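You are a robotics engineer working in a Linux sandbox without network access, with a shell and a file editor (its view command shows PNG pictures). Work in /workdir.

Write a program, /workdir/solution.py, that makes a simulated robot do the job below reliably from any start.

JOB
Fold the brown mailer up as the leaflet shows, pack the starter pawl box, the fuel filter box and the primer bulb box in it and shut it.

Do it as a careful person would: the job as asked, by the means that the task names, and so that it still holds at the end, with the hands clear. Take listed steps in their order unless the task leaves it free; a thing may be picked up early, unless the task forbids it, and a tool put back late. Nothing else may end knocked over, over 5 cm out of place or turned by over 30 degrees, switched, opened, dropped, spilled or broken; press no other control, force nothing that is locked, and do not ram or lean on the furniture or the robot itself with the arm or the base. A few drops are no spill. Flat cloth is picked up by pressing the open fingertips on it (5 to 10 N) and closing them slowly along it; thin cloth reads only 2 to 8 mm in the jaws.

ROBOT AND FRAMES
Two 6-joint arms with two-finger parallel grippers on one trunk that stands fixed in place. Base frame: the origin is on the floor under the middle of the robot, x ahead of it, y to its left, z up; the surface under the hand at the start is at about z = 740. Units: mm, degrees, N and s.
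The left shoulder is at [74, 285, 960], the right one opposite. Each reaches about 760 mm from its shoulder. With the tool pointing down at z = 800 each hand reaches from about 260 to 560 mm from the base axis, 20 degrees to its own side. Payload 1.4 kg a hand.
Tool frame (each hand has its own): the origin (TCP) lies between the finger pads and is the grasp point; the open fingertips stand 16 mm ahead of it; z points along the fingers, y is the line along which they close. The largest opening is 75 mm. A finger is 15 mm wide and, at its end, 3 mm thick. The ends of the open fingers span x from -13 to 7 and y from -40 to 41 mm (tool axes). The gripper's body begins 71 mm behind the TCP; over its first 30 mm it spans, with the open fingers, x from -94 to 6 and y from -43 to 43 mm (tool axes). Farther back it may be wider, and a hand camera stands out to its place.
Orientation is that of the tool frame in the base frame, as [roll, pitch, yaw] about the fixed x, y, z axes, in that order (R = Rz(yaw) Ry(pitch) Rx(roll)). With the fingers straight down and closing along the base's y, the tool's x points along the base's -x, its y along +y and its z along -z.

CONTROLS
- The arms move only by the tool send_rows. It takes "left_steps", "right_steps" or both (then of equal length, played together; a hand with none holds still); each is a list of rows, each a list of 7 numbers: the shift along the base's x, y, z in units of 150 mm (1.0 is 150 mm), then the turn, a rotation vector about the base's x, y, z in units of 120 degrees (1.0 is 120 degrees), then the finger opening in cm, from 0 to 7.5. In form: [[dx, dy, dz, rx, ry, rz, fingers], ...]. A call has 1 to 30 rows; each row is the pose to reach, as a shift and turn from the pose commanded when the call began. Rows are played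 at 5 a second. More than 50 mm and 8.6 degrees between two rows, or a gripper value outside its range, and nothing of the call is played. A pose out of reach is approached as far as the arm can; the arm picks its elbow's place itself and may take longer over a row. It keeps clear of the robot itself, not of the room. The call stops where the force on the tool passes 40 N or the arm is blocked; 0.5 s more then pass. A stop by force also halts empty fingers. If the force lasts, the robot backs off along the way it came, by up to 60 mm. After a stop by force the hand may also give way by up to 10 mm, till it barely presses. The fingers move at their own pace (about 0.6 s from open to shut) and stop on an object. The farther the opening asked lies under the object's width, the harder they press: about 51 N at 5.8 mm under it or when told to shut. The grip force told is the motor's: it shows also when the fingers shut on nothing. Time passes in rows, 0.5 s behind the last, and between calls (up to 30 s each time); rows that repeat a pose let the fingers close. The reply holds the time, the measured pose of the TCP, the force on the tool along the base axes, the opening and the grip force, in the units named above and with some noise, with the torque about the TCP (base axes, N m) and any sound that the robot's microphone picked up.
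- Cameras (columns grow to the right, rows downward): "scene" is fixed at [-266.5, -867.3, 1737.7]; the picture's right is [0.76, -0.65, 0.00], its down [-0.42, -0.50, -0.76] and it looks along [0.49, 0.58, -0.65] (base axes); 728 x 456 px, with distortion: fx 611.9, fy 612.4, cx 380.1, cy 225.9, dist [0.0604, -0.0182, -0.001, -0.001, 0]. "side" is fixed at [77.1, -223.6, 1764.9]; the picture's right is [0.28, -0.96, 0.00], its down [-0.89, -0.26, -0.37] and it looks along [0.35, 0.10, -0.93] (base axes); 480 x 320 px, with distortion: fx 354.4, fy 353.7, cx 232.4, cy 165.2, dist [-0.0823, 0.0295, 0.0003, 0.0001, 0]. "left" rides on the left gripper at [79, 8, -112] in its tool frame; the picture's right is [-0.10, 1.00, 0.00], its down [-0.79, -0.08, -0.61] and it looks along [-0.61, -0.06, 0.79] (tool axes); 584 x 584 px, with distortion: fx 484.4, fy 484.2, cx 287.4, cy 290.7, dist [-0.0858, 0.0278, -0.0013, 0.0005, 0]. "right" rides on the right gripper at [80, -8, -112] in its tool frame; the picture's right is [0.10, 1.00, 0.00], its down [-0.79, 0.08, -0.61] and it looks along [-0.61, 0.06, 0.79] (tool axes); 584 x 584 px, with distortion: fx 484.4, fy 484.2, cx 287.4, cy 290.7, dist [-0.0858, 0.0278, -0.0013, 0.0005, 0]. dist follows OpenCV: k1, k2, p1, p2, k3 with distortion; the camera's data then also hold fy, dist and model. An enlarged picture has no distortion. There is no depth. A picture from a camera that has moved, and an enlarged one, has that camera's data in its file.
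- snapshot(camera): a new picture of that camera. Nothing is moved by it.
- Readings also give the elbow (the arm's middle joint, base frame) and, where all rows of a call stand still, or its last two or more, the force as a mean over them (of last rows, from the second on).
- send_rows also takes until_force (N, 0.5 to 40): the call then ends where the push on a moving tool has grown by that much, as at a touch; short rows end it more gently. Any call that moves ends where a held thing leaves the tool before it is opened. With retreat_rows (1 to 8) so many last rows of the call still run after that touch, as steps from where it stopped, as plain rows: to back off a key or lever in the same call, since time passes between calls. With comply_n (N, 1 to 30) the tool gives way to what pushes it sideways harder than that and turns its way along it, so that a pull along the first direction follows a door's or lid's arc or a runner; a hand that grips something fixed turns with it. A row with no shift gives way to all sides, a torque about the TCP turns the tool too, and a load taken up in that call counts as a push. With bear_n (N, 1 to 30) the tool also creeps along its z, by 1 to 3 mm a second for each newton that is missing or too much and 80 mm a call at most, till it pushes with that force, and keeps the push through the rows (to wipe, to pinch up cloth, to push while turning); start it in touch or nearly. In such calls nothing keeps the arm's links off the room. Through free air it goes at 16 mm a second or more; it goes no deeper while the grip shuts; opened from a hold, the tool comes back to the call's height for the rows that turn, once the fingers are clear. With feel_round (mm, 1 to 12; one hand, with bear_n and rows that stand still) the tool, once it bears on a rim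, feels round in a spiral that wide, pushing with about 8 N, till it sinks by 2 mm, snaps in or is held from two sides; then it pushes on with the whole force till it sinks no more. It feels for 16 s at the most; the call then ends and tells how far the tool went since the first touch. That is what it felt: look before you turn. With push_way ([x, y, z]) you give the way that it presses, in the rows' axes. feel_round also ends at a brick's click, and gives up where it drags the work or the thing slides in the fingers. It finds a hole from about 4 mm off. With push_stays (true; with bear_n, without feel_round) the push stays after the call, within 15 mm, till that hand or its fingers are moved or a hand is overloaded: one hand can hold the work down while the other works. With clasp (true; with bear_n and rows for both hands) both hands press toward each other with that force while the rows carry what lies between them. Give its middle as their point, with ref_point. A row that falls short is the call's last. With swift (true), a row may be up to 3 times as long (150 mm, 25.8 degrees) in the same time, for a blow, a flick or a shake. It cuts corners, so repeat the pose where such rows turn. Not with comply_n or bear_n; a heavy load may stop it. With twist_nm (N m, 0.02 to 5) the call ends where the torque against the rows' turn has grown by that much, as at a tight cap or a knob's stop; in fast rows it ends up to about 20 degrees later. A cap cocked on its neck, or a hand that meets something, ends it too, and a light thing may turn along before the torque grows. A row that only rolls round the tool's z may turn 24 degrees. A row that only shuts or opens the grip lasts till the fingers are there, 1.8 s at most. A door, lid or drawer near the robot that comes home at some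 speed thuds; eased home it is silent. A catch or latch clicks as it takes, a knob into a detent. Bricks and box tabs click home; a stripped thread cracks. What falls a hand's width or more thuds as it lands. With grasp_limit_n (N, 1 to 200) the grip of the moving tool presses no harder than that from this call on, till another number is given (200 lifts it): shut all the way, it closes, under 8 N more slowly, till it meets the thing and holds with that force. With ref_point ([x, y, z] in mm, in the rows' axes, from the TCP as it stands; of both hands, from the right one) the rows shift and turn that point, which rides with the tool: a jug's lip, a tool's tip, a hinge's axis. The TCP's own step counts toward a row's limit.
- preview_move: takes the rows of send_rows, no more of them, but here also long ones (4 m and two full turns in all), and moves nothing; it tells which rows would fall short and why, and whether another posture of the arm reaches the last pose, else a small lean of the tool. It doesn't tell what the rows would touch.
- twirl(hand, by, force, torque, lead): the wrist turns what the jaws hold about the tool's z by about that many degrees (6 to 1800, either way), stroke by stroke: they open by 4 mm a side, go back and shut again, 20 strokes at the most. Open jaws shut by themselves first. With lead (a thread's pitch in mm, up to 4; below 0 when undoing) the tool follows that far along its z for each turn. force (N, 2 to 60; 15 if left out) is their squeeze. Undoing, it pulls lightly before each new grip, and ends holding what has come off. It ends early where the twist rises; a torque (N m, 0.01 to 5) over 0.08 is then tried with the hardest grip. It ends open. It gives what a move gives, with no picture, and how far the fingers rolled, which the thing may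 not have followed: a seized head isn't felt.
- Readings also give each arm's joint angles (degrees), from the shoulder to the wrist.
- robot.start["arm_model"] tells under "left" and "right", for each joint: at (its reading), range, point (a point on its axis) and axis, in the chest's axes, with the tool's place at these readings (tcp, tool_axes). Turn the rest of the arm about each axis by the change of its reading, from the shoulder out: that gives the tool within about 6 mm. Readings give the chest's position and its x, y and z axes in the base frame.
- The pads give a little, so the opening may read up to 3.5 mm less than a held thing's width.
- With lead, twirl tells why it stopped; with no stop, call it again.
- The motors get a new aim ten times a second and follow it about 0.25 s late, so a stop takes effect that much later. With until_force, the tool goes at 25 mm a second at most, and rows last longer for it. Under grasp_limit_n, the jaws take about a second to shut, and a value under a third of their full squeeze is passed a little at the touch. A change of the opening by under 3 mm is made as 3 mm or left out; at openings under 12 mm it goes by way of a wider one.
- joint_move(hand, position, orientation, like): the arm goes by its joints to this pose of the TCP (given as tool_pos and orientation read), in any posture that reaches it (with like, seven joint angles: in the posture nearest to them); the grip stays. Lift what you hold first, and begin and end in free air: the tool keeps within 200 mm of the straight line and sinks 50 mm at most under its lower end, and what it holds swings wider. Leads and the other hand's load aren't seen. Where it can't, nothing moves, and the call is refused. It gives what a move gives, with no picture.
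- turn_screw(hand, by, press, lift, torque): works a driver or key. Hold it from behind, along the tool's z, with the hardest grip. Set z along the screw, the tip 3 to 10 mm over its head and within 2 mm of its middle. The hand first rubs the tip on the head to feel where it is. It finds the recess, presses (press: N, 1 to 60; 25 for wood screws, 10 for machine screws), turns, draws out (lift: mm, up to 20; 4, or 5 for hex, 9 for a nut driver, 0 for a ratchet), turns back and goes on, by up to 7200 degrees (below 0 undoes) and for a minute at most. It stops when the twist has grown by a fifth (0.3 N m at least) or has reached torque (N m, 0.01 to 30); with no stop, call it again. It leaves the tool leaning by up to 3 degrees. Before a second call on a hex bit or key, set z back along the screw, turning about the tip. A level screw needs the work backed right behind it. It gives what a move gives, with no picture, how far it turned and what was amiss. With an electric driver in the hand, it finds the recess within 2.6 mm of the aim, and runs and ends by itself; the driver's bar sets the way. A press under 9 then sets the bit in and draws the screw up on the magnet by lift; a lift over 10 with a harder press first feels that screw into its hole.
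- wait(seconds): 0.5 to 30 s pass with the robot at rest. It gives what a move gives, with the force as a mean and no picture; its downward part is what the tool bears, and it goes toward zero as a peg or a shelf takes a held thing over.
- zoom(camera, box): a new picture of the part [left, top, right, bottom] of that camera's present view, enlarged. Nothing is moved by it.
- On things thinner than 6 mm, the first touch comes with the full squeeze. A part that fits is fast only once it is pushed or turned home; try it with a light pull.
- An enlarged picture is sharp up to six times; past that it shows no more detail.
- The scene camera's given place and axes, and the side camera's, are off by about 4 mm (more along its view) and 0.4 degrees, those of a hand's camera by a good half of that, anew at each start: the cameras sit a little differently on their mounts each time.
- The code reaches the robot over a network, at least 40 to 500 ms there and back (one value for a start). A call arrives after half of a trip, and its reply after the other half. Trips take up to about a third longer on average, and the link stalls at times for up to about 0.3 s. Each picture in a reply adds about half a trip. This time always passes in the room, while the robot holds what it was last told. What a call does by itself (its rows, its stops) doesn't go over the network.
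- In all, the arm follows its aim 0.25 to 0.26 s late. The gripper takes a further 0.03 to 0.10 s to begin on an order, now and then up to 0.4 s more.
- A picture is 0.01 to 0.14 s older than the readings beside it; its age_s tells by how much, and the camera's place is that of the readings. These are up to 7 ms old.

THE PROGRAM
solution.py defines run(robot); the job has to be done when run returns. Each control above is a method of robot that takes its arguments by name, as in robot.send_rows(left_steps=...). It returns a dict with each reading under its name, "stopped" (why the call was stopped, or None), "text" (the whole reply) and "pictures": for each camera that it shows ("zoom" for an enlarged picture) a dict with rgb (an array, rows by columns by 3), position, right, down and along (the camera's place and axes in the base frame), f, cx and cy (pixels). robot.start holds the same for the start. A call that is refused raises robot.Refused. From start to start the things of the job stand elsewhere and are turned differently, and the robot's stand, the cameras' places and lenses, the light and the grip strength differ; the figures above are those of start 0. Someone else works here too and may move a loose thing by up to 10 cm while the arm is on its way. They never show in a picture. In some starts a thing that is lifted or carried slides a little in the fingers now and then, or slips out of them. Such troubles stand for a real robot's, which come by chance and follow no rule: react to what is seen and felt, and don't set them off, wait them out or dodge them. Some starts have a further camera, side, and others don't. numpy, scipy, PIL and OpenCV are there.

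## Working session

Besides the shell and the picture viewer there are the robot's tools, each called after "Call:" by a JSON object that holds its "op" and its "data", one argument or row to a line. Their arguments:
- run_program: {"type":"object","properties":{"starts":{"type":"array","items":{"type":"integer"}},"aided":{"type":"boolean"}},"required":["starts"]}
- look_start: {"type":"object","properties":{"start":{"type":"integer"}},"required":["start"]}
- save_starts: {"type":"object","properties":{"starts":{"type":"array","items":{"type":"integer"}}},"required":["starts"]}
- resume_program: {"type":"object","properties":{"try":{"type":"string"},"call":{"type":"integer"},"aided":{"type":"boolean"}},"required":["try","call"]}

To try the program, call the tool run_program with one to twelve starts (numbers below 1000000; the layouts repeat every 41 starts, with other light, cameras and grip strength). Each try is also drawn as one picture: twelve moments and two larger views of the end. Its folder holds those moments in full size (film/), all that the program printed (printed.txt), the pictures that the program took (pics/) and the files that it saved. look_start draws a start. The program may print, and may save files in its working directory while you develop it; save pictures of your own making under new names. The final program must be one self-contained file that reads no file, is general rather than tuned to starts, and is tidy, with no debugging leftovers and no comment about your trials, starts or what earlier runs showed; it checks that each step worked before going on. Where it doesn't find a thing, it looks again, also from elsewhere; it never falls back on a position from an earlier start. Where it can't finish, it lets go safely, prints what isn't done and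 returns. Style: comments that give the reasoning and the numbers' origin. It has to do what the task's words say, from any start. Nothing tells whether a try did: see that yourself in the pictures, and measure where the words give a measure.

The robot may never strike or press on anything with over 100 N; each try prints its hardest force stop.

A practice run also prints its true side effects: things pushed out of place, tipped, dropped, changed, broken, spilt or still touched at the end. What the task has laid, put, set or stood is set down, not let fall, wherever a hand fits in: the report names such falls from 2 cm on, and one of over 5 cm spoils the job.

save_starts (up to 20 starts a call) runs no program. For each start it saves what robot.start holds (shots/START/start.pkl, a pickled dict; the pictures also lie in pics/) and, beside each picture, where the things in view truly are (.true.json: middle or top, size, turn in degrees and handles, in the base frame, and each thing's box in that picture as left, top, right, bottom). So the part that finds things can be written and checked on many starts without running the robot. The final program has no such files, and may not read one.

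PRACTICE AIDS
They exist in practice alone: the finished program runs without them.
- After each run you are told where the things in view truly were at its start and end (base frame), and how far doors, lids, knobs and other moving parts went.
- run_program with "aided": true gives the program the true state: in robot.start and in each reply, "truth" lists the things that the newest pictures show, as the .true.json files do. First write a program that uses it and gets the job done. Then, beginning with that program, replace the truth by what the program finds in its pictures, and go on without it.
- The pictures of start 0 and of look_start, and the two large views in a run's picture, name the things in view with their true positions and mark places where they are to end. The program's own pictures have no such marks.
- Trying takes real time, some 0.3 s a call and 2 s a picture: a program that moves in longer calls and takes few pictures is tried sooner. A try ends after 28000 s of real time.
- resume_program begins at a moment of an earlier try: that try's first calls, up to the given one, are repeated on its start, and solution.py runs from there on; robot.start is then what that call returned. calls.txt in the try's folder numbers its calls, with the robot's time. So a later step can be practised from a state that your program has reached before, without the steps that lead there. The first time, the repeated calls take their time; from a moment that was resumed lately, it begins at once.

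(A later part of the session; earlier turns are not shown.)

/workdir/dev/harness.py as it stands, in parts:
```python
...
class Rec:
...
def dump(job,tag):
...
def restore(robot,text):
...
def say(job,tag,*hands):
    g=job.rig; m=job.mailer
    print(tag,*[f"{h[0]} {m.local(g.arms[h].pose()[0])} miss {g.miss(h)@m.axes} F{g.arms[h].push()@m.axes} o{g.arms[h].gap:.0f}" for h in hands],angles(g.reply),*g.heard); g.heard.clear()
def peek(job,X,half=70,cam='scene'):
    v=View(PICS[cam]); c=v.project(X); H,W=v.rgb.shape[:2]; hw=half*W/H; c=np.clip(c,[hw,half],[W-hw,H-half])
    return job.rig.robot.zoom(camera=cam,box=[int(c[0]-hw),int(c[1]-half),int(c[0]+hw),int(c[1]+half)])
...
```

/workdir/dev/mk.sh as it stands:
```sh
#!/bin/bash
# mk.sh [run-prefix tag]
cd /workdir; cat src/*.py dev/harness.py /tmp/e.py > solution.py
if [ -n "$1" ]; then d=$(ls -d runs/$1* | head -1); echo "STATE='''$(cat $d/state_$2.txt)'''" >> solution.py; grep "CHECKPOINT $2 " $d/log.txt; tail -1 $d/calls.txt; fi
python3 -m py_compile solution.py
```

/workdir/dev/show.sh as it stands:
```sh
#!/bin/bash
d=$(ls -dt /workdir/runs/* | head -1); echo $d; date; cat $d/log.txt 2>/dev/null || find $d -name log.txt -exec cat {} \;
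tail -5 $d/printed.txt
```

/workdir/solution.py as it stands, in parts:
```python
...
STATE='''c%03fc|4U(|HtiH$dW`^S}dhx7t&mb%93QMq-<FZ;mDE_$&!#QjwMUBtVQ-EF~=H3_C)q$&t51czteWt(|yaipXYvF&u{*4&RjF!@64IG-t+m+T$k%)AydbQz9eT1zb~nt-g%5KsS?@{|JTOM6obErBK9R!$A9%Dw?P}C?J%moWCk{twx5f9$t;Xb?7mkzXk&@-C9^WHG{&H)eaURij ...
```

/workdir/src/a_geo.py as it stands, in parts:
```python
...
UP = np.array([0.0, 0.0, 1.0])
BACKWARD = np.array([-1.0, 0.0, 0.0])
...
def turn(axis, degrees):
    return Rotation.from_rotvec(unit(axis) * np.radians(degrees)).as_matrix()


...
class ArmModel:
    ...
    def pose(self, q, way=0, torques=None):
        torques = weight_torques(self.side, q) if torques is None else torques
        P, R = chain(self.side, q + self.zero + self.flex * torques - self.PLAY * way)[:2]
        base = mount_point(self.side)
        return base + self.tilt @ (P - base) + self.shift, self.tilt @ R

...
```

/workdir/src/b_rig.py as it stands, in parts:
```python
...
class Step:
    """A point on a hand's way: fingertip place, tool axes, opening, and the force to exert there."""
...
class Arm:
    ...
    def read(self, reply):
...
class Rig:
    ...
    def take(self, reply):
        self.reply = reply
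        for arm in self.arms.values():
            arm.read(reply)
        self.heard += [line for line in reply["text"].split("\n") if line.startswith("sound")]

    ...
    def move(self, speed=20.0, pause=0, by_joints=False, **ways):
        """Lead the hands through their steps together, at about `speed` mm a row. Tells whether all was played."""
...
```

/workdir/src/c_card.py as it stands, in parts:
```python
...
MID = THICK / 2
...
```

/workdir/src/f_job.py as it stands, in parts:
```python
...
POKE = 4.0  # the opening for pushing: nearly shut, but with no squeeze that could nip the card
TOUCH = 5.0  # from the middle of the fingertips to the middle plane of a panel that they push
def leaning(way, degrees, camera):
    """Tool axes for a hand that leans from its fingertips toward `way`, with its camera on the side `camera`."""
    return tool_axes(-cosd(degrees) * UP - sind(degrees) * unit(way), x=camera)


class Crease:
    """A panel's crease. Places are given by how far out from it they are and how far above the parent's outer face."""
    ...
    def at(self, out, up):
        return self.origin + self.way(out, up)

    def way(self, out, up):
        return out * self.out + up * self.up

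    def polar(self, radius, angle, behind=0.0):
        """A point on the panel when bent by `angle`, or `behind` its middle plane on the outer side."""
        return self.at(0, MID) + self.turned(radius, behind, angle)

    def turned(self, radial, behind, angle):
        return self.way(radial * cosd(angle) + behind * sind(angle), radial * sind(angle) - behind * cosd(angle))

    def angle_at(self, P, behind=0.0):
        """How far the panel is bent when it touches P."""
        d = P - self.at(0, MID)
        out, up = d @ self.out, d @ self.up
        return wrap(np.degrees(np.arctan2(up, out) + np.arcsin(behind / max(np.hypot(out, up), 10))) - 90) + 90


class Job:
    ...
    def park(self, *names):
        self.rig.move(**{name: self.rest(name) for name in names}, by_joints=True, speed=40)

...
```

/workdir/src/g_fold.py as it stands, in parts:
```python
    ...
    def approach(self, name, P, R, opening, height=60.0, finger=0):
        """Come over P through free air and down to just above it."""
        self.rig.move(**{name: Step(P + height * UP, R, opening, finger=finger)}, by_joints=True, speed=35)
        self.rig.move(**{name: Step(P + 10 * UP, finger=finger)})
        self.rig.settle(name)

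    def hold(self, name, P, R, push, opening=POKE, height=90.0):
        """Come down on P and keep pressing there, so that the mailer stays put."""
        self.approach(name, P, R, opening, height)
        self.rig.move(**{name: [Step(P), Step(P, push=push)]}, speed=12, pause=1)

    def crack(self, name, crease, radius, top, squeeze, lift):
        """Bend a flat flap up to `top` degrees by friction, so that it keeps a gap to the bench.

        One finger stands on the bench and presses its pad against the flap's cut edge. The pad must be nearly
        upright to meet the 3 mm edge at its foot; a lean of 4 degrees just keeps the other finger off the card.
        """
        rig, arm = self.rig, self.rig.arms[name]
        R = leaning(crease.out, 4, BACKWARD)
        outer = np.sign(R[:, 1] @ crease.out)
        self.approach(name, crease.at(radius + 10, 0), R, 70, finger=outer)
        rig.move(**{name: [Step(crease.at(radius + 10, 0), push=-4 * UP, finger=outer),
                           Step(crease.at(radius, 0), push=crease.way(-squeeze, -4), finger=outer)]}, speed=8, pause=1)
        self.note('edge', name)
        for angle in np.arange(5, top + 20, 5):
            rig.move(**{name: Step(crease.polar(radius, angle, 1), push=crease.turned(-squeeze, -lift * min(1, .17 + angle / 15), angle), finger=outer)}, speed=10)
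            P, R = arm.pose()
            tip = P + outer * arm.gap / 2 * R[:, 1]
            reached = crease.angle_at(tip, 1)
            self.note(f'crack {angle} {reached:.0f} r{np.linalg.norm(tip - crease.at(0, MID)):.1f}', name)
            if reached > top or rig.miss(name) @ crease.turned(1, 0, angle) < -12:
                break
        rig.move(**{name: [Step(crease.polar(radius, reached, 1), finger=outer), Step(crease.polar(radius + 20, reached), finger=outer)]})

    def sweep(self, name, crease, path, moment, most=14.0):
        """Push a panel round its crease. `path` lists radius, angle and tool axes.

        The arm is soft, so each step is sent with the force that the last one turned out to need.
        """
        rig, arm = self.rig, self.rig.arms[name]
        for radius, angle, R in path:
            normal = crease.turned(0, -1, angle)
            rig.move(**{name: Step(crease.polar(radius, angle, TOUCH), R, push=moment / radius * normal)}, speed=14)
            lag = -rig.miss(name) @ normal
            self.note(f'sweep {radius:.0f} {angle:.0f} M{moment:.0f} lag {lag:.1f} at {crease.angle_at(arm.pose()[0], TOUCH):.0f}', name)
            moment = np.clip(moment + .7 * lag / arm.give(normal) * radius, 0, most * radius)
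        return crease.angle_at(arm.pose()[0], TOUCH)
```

Call:
{"op": "resume_program", "data": {
  "try": "016_start2",
  "call": 38,
  "aided": true
}}

```text
start 2: the program ran to its end; ended at 501 s after 88 calls; force stops 0; side effects: none; picture: runs/037_start2/film.png
truly, at the start (base frame, mm): brown mailer middle [376.0, -56.0, 741.0], turned 164.0 degrees; starter pawl box middle [261.0, 216.0, 751.0], turned 105.0 degrees; brown mailer inside top [375.0, -60.0, 743.0], turned 164.0 degrees; fuel filter box middle [390.0, 234.0, 752.0], turned -103.0 degrees; primer bulb box middle [212.0, -384.0, 750.0], turned -133.0 degrees; brown mailer right front ear middle [285.0, 60.0, 741.0], turned to -0.0 degrees (shut 90.0, open 0.0); brown mailer back wall middle [352.0, -141.0, 741.0], turned to -0.0 degrees (shut 90.0, open 0.0); brown mailer lid middle [328.0, -224.0, 741.0], turned to -0.0 degrees (shut 90.0, open 0.0); brown mailer right back ear middle [237.0, -106.0, 741.0], turned to 0.0 degrees (shut 90.0, open 0.0); brown mailer right lid wing middle [222.0, -194.0, 741.0], turned to 0.0 degrees (shut 90.0, open 0.0); brown mailer front wall middle [400.0, 28.0, 741.0], turned to 0.0 degrees (shut 90.0, open 0.0); brown mailer right outer wall middle [251.0, -20.0, 741.0], turned to -0.0 degrees (shut 90.0, open 0.0); brown mailer tuck flap middle [305.0, -303.0, 741.0], turned to -0.0 degrees (shut 90.0, open 0.0); brown mailer right wall top middle [217.0, -11.0, 741.0], turned to 0.0 degrees (shut 90.0, open 0.0); brown mailer right inner wall middle [185.0, -1.0, 741.0], turned to 0.0 degrees (shut 90.0, open 0.0); brown mailer left lid wing middle [434.0, -255.0, 741.0], turned to 0.0 degrees (shut 90.0, open 0.0)
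truly, at the end (base frame, mm): brown mailer middle [377.0, -49.0, 742.0], turned 164.0 degrees; starter pawl box middle [261.0, 216.0, 751.0], turned 105.0 degrees; brown mailer inside top [376.0, -52.0, 743.0], turned 164.0 degrees; fuel filter box middle [390.0, 234.0, 752.0], turned -103.0 degrees; primer bulb box middle [212.0, -384.0, 750.0], turned -133.0 degrees; brown mailer back wall middle [353.0, -133.0, 742.0], turned to -0.0 degrees (shut 90.0, open 0.0); brown mailer front wall middle [401.0, 36.0, 742.0], turned to 0.0 degrees (shut 90.0, open 0.0); brown mailer right outer wall middle [252.0, -13.0, 742.0], turned to 0.1 degrees (shut 90.0, open 0.0); brown mailer left outer wall middle [502.0, -84.0, 742.0], turned to 0.0 degrees (shut 90.0, open 0.0); brown mailer right back ear middle [238.0, -99.0, 742.0], turned to 0.4 degrees (shut 90.0, open 0.0); brown mailer left back ear middle [469.0, -165.0, 742.0], turned to 1.2 degrees (shut 90.0, open 0.0); brown mailer right front ear middle [286.0, 68.0, 742.0], turned to 0.3 degrees (shut 90.0, open 0.0); brown mailer left front ear middle [516.0, 2.0, 742.0], turned to 1.0 degrees (shut 90.0, open 0.0); brown mailer right wall top middle [219.0, -3.0, 742.0], turned to 0.1 degrees (shut 90.0, open 0.0); brown mailer left wall top middle [536.0, -94.0, 742.0], turned to 0.6 degrees (shut 90.0, open 0.0); brown mailer lid middle [329.0, -216.0, 742.0], turned to 0.0 degrees (shut 90.0, open 0.0)
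truly, parts that move: brown mailer right front ear turns from 90 (shut) to 0 (open) degrees: -0 at the start, -0 to 0.3 on the way, 0.3 at the end; brown mailer back wall turns from 90 (shut) to 0 (open) degrees: -0 at the start, -0.1 to 0.8 on the way, -0 at the end; brown mailer lid turns from 90 (shut) to 0 (open) degrees: -0 at the start, -0 to 0.2 on the way, 0 at the end; brown mailer right back ear turns from 90 (shut) to 0 (open) degrees: 0 at the start, -0.1 to 0.4 on the way, 0.4 at the end; brown mailer right lid wing turns from 90 (shut) to 0 (open) degrees: 0 at the start, 0 to 0 on the way, 0 at the end; brown mailer front wall turns from 90 (shut) to 0 (open) degrees: 0 at the start, 0 to 0.2 on the way, 0 at the end; brown mailer right outer wall turns from 90 (shut) to 0 (open) degrees: -0 at the start, -0.1 to 0.2 on the way, 0.1 at the end; brown mailer tuck flap turns from 90 (shut) to 0 (open) degrees: -0 at the start, -0 to -0 on the way, -0 at the end
```

```bash
cd /workdir; dev/show.sh | cut -c1-200
```

```text
/workdir/runs/037_start2
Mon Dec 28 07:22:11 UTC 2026
50 0 17 4 10 0 padz 7.7 7.7 ([376.0, -56.0, 741.0], 0) ([376.0, -56.0, 741.0], 0)
50 0 17 4 10 25 padz 7.5 7.5 ([377.0, -55.0, 751.0], 4) ([376.0, -54.0, 742.0], 0)
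50 0 17 0 10 25 padz 8.2 8.1 ([376.0, -54.0, 742.0], 0) ([376.0, -54.0, 742.0], 0)
50 0 17 -4 10 25 padz 7.8 7.9 ([378.0, -54.0, 752.0], 4) ([376.0, -53.0, 742.0], 0)
50 0 11 3 10 25 padz 6.6 6.5 ([376.0, -53.0, 742.0], 0) ([376.0, -53.0, 742.0], 0)
35 0 17 4 10 25 padz 6.8 6.7 ([376.0, -52.0, 741.0], 0) ([376.0, -52.0, 741.0], 0)
22 0 17 4 10 25 padz 5.5 5.4 ([376.0, -52.0, 741.0], 0) ([376.0, -52.0, 741.0], 0)
60 0 17 4 10 25 padz 7.6 7.4 ([376.0, -52.0, 742.0], 0) ([376.0, -52.0, 742.0], 0)
50 15 17 4 10 25 padz 8.3 8.2 ([376.0, -51.0, 742.0], 0) ([376.0, -51.0, 742.0], 0)
50 -15 17 4 10 25 padz 8.5 8.5 ([377.0, -51.0, 742.0], 0) ([377.0, -51.0, 742.0], 0)
50 0 17 4 0 25 padz 6.9 6.8 ([377.0, -50.0, 742.0], 0) ([377.0, -50.0, 742.0], 0)
50 0 17 4 40 25 padz 7.4 7.4 ([379.0, -49.0, 752.0], 3) ([377.0, -49.0, 742.0], 0)
```

```bash
cd /workdir; python3 - <<'E'
p='src/g_fold.py'; s=open(p).read()
a=s.index('    def crack('); b=s.index('    def sweep(')
s=s[:a]+'''    def crack(self, name, crease, radius, top, squeeze, lift):
        """Bend a flat flap up to `top` degrees by friction, so that it keeps a gap to the bench. Tells if it held.

        One finger stands on the bench and presses its pad against the flap's cut edge. The pad must be nearly
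        upright to meet the 3 mm edge at its foot; a lean of 4 degrees just keeps the other finger off the card.
        """
        rig, arm = self.rig, self.rig.arms[name]
        R = leaning(crease.out, 4, BACKWARD)
        outer = np.sign(R[:, 1] @ crease.out)
        self.approach(name, crease.at(radius + 12, 0), R, 70, 40, outer)
        rig.move(**{name: [Step(crease.at(radius + 12, 0), push=-3 * UP, finger=outer),
                           Step(crease.at(radius, 0), push=crease.way(-squeeze, -4), finger=outer)]}, speed=8, pause=1)
        self.note('edge', name)
        for angle in np.arange(5, top + 25, 5):
            rig.move(**{name: Step(crease.polar(radius, angle, 1), push=crease.turned(-squeeze, -lift * min(1, .17 + angle / 15), angle), finger=outer)}, speed=10)
            P, R = arm.pose()
            tip = P + outer * arm.gap / 2 * R[:, 1]
            reached, held = crease.angle_at(tip, 1), np.linalg.norm(tip - crease.at(0, MID)) > radius - 14
            self.note(f'crack {angle} {reached:.0f} r{np.linalg.norm(tip - crease.at(0, MID)):.1f}', name)
            if reached > top or not held:
                break
        if held:
            rig.move(**{name: [Step(crease.polar(radius, reached, 1), finger=outer), Step(crease.polar(radius + 20, reached), finger=outer)]})
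        else:
            rig.move(**{name: [Step(tip + 25 * UP, finger=outer), Step(crease.at(radius + 12, 40), finger=outer)]})
        return held

'''+s[b:]
open(p,'w').write(s)
E
cat > /tmp/e.py <<'E'
PICS={}
def run(robot):
    robot=Rec(robot); j=restore(robot,STATE); g=j.rig; m=j.mailer
    PICS['scene']=robot.snapshot(camera='scene')['pictures']['scene']
    robot.snapshot(camera='side')
    F,B='left','right'
    c=Crease(m,'front',aside=28); L=lambda t: leaning(c.out,t,BACKWARD)
    j.hold(B,c.at(-72,5),turn(c.out,10)@leaning(-c.out,45,BACKWARD),c.way(5.5,-20))
    for k in range(4):
        if j.crack(F,c,63,38,14.5,6): break
    g.move(**{F:[Step(c.at(85,50),L(45),POKE),Step(c.at(80,12))]})
    g.move(**{F:[Step(c.at(78,3),push=-2*UP),Step(c.at(50,3),push=c.way(-2,-2))]},speed=10); say(j,'under',F)
    j.sweep(F,c,[(48,a,L(np.interp(a,[60,130],[45,70]))) for a in (20,32,45,60,75,90,105,120,132,143,150,152)],300)
    P=g.arms[F].pose()[0]
    g.move(**{F:Step(P,push=c.way(-7,-17))},speed=12); say(j,'held',F)
    g.move(**{B:[Step(c.at(-72,5)),Step(c.at(-80,40)),Step(c.at(-130,90))]}); say(j,'off',F,B)
    b=Crease(m,'back',aside=-28); K=lambda a: leaning(b.out,a,BACKWARD)
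    for k in range(3):
        if j.crack(B,b,229,33,6,2): break
    g.move(**{B:[Step(b.at(255,80),K(50),POKE),Step(b.at(248,12))]})
    g.move(**{B:[Step(b.at(245,3),push=-2*UP),Step(b.at(203,3),push=b.way(-2,-2))]},speed=10); say(j,'under',B)
    robot.snapshot(camera='side')
    j.sweep(B,b,[(r,a,K(50)) for r,a in ((203,8),(203,18),(203,30),(200,45),(195,60),(180,75),(140,85),(100,90),(70,95),(48,100),(48,112),(48,124),(48,135),(48,144),(48,150),(48,152))],200)
    robot.snapshot(camera='side'); peek(j,m.at(0,0,60),90)
    g.move(**{F:[Step(c.polar(48,a,TOUCH),push=c.turned(0,-f,a)) for a,f in ((145,5),(120,3),(95,1),(70,0))],B:[Step(b.polar(48,a,TOUCH),push=b.turned(0,-f,a)) for a,f in ((145,5),(120,3),(95,1),(70,0))]},speed=12)
    say(j,'released',F,B)
    g.move(**{F:Step(c.at(90,90)),B:Step(b.at(110,90))})
    j.park(F,B)
    robot.snapshot(camera='side'); g.take(robot.wait(seconds=.5)); say(j,'end')
    dump(j,'walls')
E
dev/mk.sh 016 cal
```

```text
CHECKPOINT cal clock 90.5 calls 39
39 91.0 s snapshot
```

Call:
{"op": "resume_program", "data": {
  "try": "016_start2",
  "call": 38,
  "aided": true
}}

```text
start 2: the program crashed; ended at 220 s after 77 calls; force stops 0; side effects: order front is still touched; picture: runs/038_start2/film.png
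truly, at the start (base frame, mm): brown mailer middle [376.0, -56.0, 741.0], turned 164.0 degrees; starter pawl box middle [261.0, 216.0, 751.0], turned 105.0 degrees; brown mailer inside top [375.0, -60.0, 743.0], turned 164.0 degrees; fuel filter box middle [390.0, 234.0, 752.0], turned -103.0 degrees; primer bulb box middle [212.0, -384.0, 750.0], turned -133.0 degrees; brown mailer right front ear middle [285.0, 60.0, 741.0], turned to -0.0 degrees (shut 90.0, open 0.0); brown mailer back wall middle [352.0, -141.0, 741.0], turned to -0.0 degrees (shut 90.0, open 0.0); brown mailer lid middle [328.0, -224.0, 741.0], turned to -0.0 degrees (shut 90.0, open 0.0); brown mailer right back ear middle [237.0, -106.0, 741.0], turned to 0.0 degrees (shut 90.0, open 0.0); brown mailer right lid wing middle [222.0, -194.0, 741.0], turned to 0.0 degrees (shut 90.0, open 0.0); brown mailer front wall middle [400.0, 28.0, 741.0], turned to 0.0 degrees (shut 90.0, open 0.0); brown mailer right outer wall middle [251.0, -20.0, 741.0], turned to -0.0 degrees (shut 90.0, open 0.0); brown mailer tuck flap middle [305.0, -303.0, 741.0], turned to -0.0 degrees (shut 90.0, open 0.0); brown mailer right wall top middle [217.0, -11.0, 741.0], turned to 0.0 degrees (shut 90.0, open 0.0); brown mailer right inner wall middle [185.0, -1.0, 741.0], turned to 0.0 degrees (shut 90.0, open 0.0); brown mailer left lid wing middle [434.0, -255.0, 741.0], turned to 0.0 degrees (shut 90.0, open 0.0)
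truly, at the end (base frame, mm): brown mailer middle [376.0, -57.0, 741.0], turned 164.0 degrees; starter pawl box middle [261.0, 216.0, 751.0], turned 105.0 degrees; brown mailer inside top [375.0, -61.0, 743.0], turned 164.0 degrees; fuel filter box middle [390.0, 234.0, 752.0], turned -103.0 degrees; primer bulb box middle [212.0, -384.0, 750.0], turned -133.0 degrees; brown mailer front wall middle [384.0, -28.0, 758.0], turned to 148.5 degrees (shut 90.0, open 0.0); brown mailer right front ear middle [274.0, 11.0, 767.0], turned to -28.1 degrees (shut 90.0, open 0.0); brown mailer tuck flap middle [305.0, -303.0, 759.0], turned to 0.5 degrees (shut 90.0, open 0.0); brown mailer right outer wall middle [251.0, -21.0, 742.0], turned to 0.1 degrees (shut 90.0, open 0.0); brown mailer back wall middle [352.0, -141.0, 741.0], turned to -0.0 degrees (shut 90.0, open 0.0); brown mailer right wall top middle [218.0, -11.0, 742.0], turned to -0.0 degrees (shut 90.0, open 0.0); brown mailer left front ear middle [499.0, -53.0, 767.0], turned to -28.1 degrees (shut 90.0, open 0.0); brown mailer right back ear middle [237.0, -107.0, 742.0], turned to 0.0 degrees (shut 90.0, open 0.0); brown mailer lid middle [328.0, -224.0, 748.0], turned to 7.0 degrees (shut 90.0, open 0.0); brown mailer left outer wall middle [501.0, -93.0, 742.0], turned to 0.0 degrees (shut 90.0, open 0.0); brown mailer right inner wall middle [185.0, -2.0, 742.0], turned to -0.0 degrees (shut 90.0, open 0.0)
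truly, parts that move: brown mailer right front ear turns from 90 (shut) to 0 (open) degrees: -0 at the start, -28.1 to -0 on the way, -28.1 at the end; brown mailer back wall turns from 90 (shut) to 0 (open) degrees: -0 at the start, -0 to 13.5 on the way, -0 at the end; brown mailer lid turns from 90 (shut) to 0 (open) degrees: -0 at the start, -0 to 29.1 on the way, 7 at the end; brown mailer right back ear turns from 90 (shut) to 0 (open) degrees: 0 at the start, 0 to 0 on the way, 0 at the end; brown mailer right lid wing turns from 90 (shut) to 0 (open) degrees: 0 at the start, 0 to 0.1 on the way, 0.1 at the end; brown mailer front wall turns from 90 (shut) to 0 (open) degrees: 0 at the start, 0 to 148.5 on the way, 148.5 at the end; brown mailer right outer wall turns from 90 (shut) to 0 (open) degrees: -0 at the start, -0 to 0.1 on the way, 0.1 at the end; brown mailer tuck flap turns from 90 (shut) to 0 (open) degrees: -0 at the start, -0 to 5.6 on the way, 0.5 at the end
Traceback (most recent call last):
  File "solution.py", line 912, in run
    g.move(**{B:[Step(b.at(255,80),K(50),POKE),Step(b.at(248,12))]})
    ~~~~~~^^^^^^^^^^^^^^^^^^^^^^^^^^^^^^^^^^^^^^^^^^^^^^^^^^^^^^^^^^
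  File "solution.py", line 295, in move
    return self.play({name: r + r[-1:] * pause for name, r in rows.items()}, **options)
           ~~~~~~~~~^^^^^^^^^^^^^^^^^^^^^^^^^^^^^^^^^^^^^^^^^^^^^^^^^^^^^^^^^^^^^^^^^^^
  File "solution.py", line 347, in play
    self.lost_track(HANDS if self.reply["stopped"] else fine)
    ~~~~~~~~~~~~~~~^^^^^^^^^^^^^^^^^^^^^^^^^^^^^^^^^^^^^^^^^^
  File "solution.py", line 891, in _lost
    def _lost(self,names): raise Trouble('STOP '+str(self.reply['stopped'])+str([l for l in self.reply['text'].split('\n') if 'reach' in l]))
                           ^^^^^^^^^^^^^^^^^^^^^^^^^^^^^^^^^^^^^^^^^^^^^^^^^^^^^^^^^^^^^^^^^^^^^^^^^^^^^^^^^^^^^^^^^^^^^^^^^^^^^^^^^^^^^^^^^^
<run_path>.Trouble: STOP None["right hand out of reach, approached as far as the arm can: row 8 (row 8: the arm would meet the robot's body; short by 4.0 mm and 0.0 degrees)"]
```

```bash
cd /workdir; dev/show.sh | cut -c1-170
```

```text
/workdir/runs/038_start2
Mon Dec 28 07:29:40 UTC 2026
edge l [ 22.5 -86.8   2.4] miss [ 4.1 -0.9  0.1] F[ 0.1 14.  -3.9] o71 M[376, -56, 741] 164.0 t0 
crack 5 3 r64.7 l [ 22.3 -86.8   5.6] miss [ 3.9 -1.  -2.8] F[ 0.1 14.   3. ] o71 M[376, -56, 741] 164.0 t0 F=2.9
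crack 10 9 r65.0 l [ 22.6 -86.3  12.9] miss [ 4.2 -1.2 -0.9] F[ 0.  14.6  3.2] o71 M[376, -56, 741] 164.0 t0 F=9.6
crack 15 14 r65.3 l [ 22.6 -85.7  17.8] miss [ 4.2 -1.6 -1.4] F[-0.1 15.2  2.6] o71 M[376, -56, 741] 164.0 t0 F=14.0
crack 20 15 r64.6 l [ 23.  -84.8  18.8] miss [ 4.6 -2.3 -5.7] F[ 0.1 15.1  2.4] o71 M[376, -56, 741] 164.0 t0 F=15.5
crack 25 17 r64.4 l [ 22.9 -83.8  21. ] miss [ 4.5 -3.4 -8.6] F[ 0.3 15.1  2. ] o71 M[376, -56, 741] 164.0 t0 F=17.4
crack 30 22 r64.5 l [ 22.8 -82.2  26.4] miss [ 4.4 -4.2 -8.1] F[ 0.1 15.3  0.1] o71 M[376, -56, 741] 164.0 t0 F=22.9
crack 35 95 r29.0 l [ 23.3 -22.1  37.8] miss [ 4.9 53.  -1.3] F[-0.3  4.7  3.3] o70 M[376, -56, 741] 164.0 t0 F=6.0
edge l [ 22.3 -85.9   2.8] miss [ 3.9 -0.   0.4] F[ 0.2 14.4 -4.1] o71 M[376, -56, 741] 164.0 t0 F=5.9
crack 5 9 r63.2 l [ 22.3 -84.6  13.4] miss [3.9 1.2 5. ] F[-0.3 14.9 -0.1] o71 M[376, -56, 741] 164.0 t0 F=15.4
crack 10 17 r62.2 l [ 22.8 -81.9  21.4] miss [4.4 3.2 7.6] F[-0.4 15.2  0.1] o71 M[376, -56, 741] 164.0 t0 F=23.1
crack 15 23 r61.5 l [ 22.8 -79.2  27.6] miss [4.4 4.9 8.4] F[-0.4 15.4 -0.2] o71 M[376, -56, 741] 164.0 t0 F=28.9
crack 20 45 r42.2 l [ 21.6 -53.1  36.7] miss [ 3.2 29.3 12.3] F[-0.4 11.3 -0.2] o71 M[376, -56, 741] 164.0 t0 F=60.3
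edge l [ 18.7 -27.5  10. ] miss [ 0.3 58.4  7.6] F[-0.1  4.2 -1.5] o70 M[376, -56, 741] 164.0 t0 F=70.6
crack 5 -1 r4.2 l [ 18.8 -27.8  10.3] miss [ 0.4 58.   1.9] F[0.7 3.  4.8] o71 M[376, -56, 741] 164.0 t0 F=71.0
edge l [ 19.5 -27.4   9.6] miss [ 1.1 58.5  7.3] F[ 0.1  3.8 -0.1] o70 M[376, -56, 741] 164.0 t0 F=70.6
crack 5 20 r4.5 l [ 19.1 -28.   11.8] miss [ 0.7 57.8  3.5] F[0.6 3.3 4.8] o71 M[376, -56, 741] 164.0 t0 F=71.5
under l [  25.4 -108.9    4.5] miss [-2.6 -2.4  1.5] F[ 0.3  2.6 -1.9] o4 M[376, -57, 741] 164.0 t0 F=37.8
sweep 48 20 M300 lag -22.9 at 50 l [ 31.2 -88.8  32.3] miss [ 3.2 14.5 19.1] F[-0.3  0.2  1.8] o3 M[376, -57, 741] 164.0 t0 F=53.0
sweep 48 32 M168 lag -14.9 at 50 l [ 30.5 -89.9  34.1] miss [ 2.5  9.9 11.4] F[0.2 0.5 0.3] o4 M[376, -56, 741] 164.0 t0 F=52.7
sweep 48 45 M85 lag -4.9 at 51 l [ 30.6 -89.9  34.7] miss [2.6 4.1 2.8] F[ 0.   0.8 -0. ] o3 M[376, -56, 741] 164.0 t0 F=52.7
sweep 48 60 M58 lag 1.9 at 58 l [ 30.4 -85.4  37.8] miss [ 2.4 -0.6 -2.7] F[-0.2  1.7 -0.1] o3 M[376, -56, 741] 164.0 t0 F=59.2
sweep 48 75 M69 lag 6.9 at 66 l [ 30.4 -79.   39.7] miss [ 2.4 -5.3 -6.9] F[0.2 2.5 0.9] o3 M[376, -56, 741] 164.0 t0 F=67.7
sweep 48 90 M126 lag 5.2 at 83 l [ 30.5 -66.7  42.6] miss [ 2.5 -5.2 -6.9] F[-0.3  4.1  0.8] o3 M[376, -56, 741] 164.0 t0 F=81.9
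sweep 48 105 M192 lag 0.7 at 104 l [ 28.7 -50.3  46.5] miss [ 0.7 -1.4 -2.7] F[ 0.4  3.9 -0.7] o3 M[376, -56, 741] 164.0 t0 F=99.8
sweep 48 120 M205 lag -0.2 at 120 l [ 29.2 -38.9  41.6] miss [ 1.2 -2.1 -4. ] F[-0.5  4.5 -1.2] o4 M[376, -56, 741] 164.0 t0 F=113.7
sweep 48 132 M202 lag -0.9 at 133 l [ 29.2 -30.4  36.7] miss [ 1.2 -2.3 -3.9] F[ 0.4  3.6 -1.4] o4 M[376, -56, 741] 164.0 t0 F=127.9
sweep 48 143 M190 lag 2.7 at 140 l [ 29.6 -25.9  34.1] miss [ 1.6 -4.8 -0.3] F[-0.6  5.1 -3. ] o3 M[376, -56, 741] 164.0 t0 F=135.6 RFe=-2.0 LFe=-2.0
sweep 48 150 M217 lag 5.9 at 142 l [ 29.7 -24.3  32.6] miss [ 1.7 -6.9  2.8] F[-1.   6.8 -4.6] o3 M[376, -56, 741] 164.0 t0 F=138.2 RFe=-6.2 LFe=-6.2
sweep 48 152 M269 lag 6.2 at 144 l [ 29.9 -23.8  31.5] miss [ 1.9 -7.3  3.1] F[-1.   7.5 -5.9] o3 M[376, -56, 741] 164.0 t0 F=139.7 RFe=-9.6 LFe=-9.6
held l [ 30.5 -22.9  31.6] miss [0.5 0.9 0. ] F[  0.8   3.4 -16.5] o2 M[376, -56, 741] 164.0 t0 F=143.1 RFe=-17.3 LFe=-17.3
off l [ 30.4 -22.2  30. ] miss [ 0.4  1.6 -1.6] F[  0.4   3.  -15.6] o2 r [27.8 74.1 89.1] miss [-0.2  0.6 -0.9] F[-0.   0.1  0.1] o4 M[376, -56, 741] 164.0 t0 F=146.2 RF
NEAR BODY right 0.5119419580205502
edge r [ 40.9 254.2   2.9] miss [3.3 2.3 0.5] F[-0.4 -5.8 -4.4] o70 M[376, -56, 741] 164.0 t0 F=147.5 RFe=-26.3 LFe=-26.3
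crack 5 5 r230.5 r [ 40.6 252.3  22.3] miss [ 3.   1.2 -0.5] F[-0.1 -5.3  2.5] o70 M[376, -56, 741] 164.0 t0 F=147.8 B=2.7 L=2.9 RFe=-27.3 LFe=-27.3
crack 10 10 r230.8 r [ 40.5 250.1  42.5] miss [ 2.9  1.5 -0.2] F[-0.1 -5.5  1.5] o70 M[376, -56, 741] 164.0 t0 F=148.2 B=5.2 L=5.9 T=1.4 RFe=-27.8 LFe=-27.8
crack 15 15 r230.2 r [ 40.9 245.3  62.4] miss [3.3 0.9 0.2] F[-0.2 -5.5  0.3] o70 M[376, -56, 741] 164.0 t0 F=148.3 B=7.8 L=8.8 T=2.9 RFe=-27.8 LFe=-27.8
crack 20 20 r229.8 r [ 41.1 239.1  80.9] miss [ 3.5  0.6 -0.3] F[-0.2 -5.4  0. ] o70 M[376, -56, 741] 164.0 t0 F=148.3 B=10.3 L=11.7 T=4.1 RFe=-27.8 LFe=-27.8
crack 25 25 r229.3 r [ 41.4 230.9  99.7] miss [ 3.8 -0.   0. ] F[-0.3 -5.2  0.3] o70 M[376, -56, 741] 164.0 t0 F=148.4 B=13.0 L=14.6 T=5.6 RFe=-27.8 LFe=-27.8
crack 30 33 r211.1 r [ 34.9 201.7 119.1] miss [ -2.7 -20.1   1.6] F[-0.3 -1.4 -0. ] o70 M[376, -57, 741] 164.0 t0 F=148.3 L=2.4 RFe=-27.8 LFe=-27.8
NEAR BODY right 0.5119419580205502
edge r [ 40.2 255.4   3.1] miss [2.6 3.5 0.8] F[-0.3 -6.  -5.2] o70 M[376, -57, 741] 164.0 t0 F=148.4 L=1.0 RFe=-27.9 LFe=-27.9
crack 5 5 r230.3 r [ 39.9 252.   22.7] miss [ 2.3  0.8 -0.1] F[-0.  -5.1  2.6] o71 M[376, -57, 741] 164.0 t0 F=148.5 B=0.5 L=7.1 RFe=-28.0 LFe=-28.0
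crack 10 10 r229.5 r [ 40.4 248.7  43. ] miss [2.8 0.1 0.3] F[-0.1 -5.2  1.9] o70 M[376, -57, 741] 164.0 t0 F=148.4 B=3.1 L=10.2 T=1.3 RFe=-28.0 LFe=-28.0
crack 15 15 r228.7 r [ 40.4 243.6  62.3] miss [ 2.8 -0.8  0.2] F[-0.2 -5.1  1.3] o70 M[376, -57, 741] 164.0 t0 F=148.4 B=5.7 L=13.1 T=2.5 RFe=-28.0 LFe=-28.0
crack 20 20 r227.9 r [ 39.8 236.8  81.7] miss [ 2.3 -1.7  0.5] F[-0.2 -5.   0. ] o70 M[376, -57, 741] 164.0 t0 F=148.4 B=8.5 L=15.9 T=3.8 RFe=-28.0 LFe=-28.0
crack 25 25 r226.8 r [ 40.1 228.5  98.9] miss [ 2.5 -2.3 -0.8] F[-0.2 -4.7  1. ] o70 M[376, -57, 741] 164.0 t0 F=148.4 B=11.0 L=18.7 T=4.8 RFe=-28.0 LFe=-28.0
crack 30 30 r225.3 r [ 40.3 218.1 116.3] miss [ 2.7 -3.7 -1.2] F[-0.3 -4.3  0.6] o70 M[376, -57, 741] 164.0 t0 F=148.4 B=13.2 L=22.5 T=5.3 RFe=-28.0 LFe=-28.0
crack 35 35 r222.2 r [ 40.9 205.1 131.5] miss [ 3.3 -6.  -2.9] F[-0.5 -3.6  2.2] o70 M[376, -57, 741] 164.0 t0 F=148.4 B=13.5 L=29.1 T=5.3 RFe=-28.0 LFe=-28.0
NEAR BODY right -27.522397847865783
    ~~~~~~~~~~~~~~~^^^^^^^^^^^^^^^^^^^^^^^^^^^^^^^^^^^^^^^^^^
  File "solution.py", line 891, in _lost
    def _lost(self,names): raise Trouble('STOP '+str(self.reply['stopped'])+str([l for l in self.reply['text'].split('\n') if 'reach' in l]))
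                           ^^^^^^^^^^^^^^^^^^^^^^^^^^^^^^^^^^^^^^^^^^^^^^^^^^^^^^^^^^^^^^^^^^^^^^^^^^^^^^^^^^^^^^^^^^^^^^^^^^^^^^^^^^^^^^^^^^
<run_path>.Trouble: STOP None["right hand out of reach, approached as far as the arm can: row 8 (row 8: the arm would meet the robot's body; short by 4.0 mm and 0.0 degre
```

```bash
cd /workdir; nproc; for d in runs/*; do echo $d $(stat -c %y $d/calls.txt | cut -c12-19) $(tail -1 $d/calls.txt | cut -c1-16); done | tail -28 | column -c 160
```

```text
2bash: column: command not found
```

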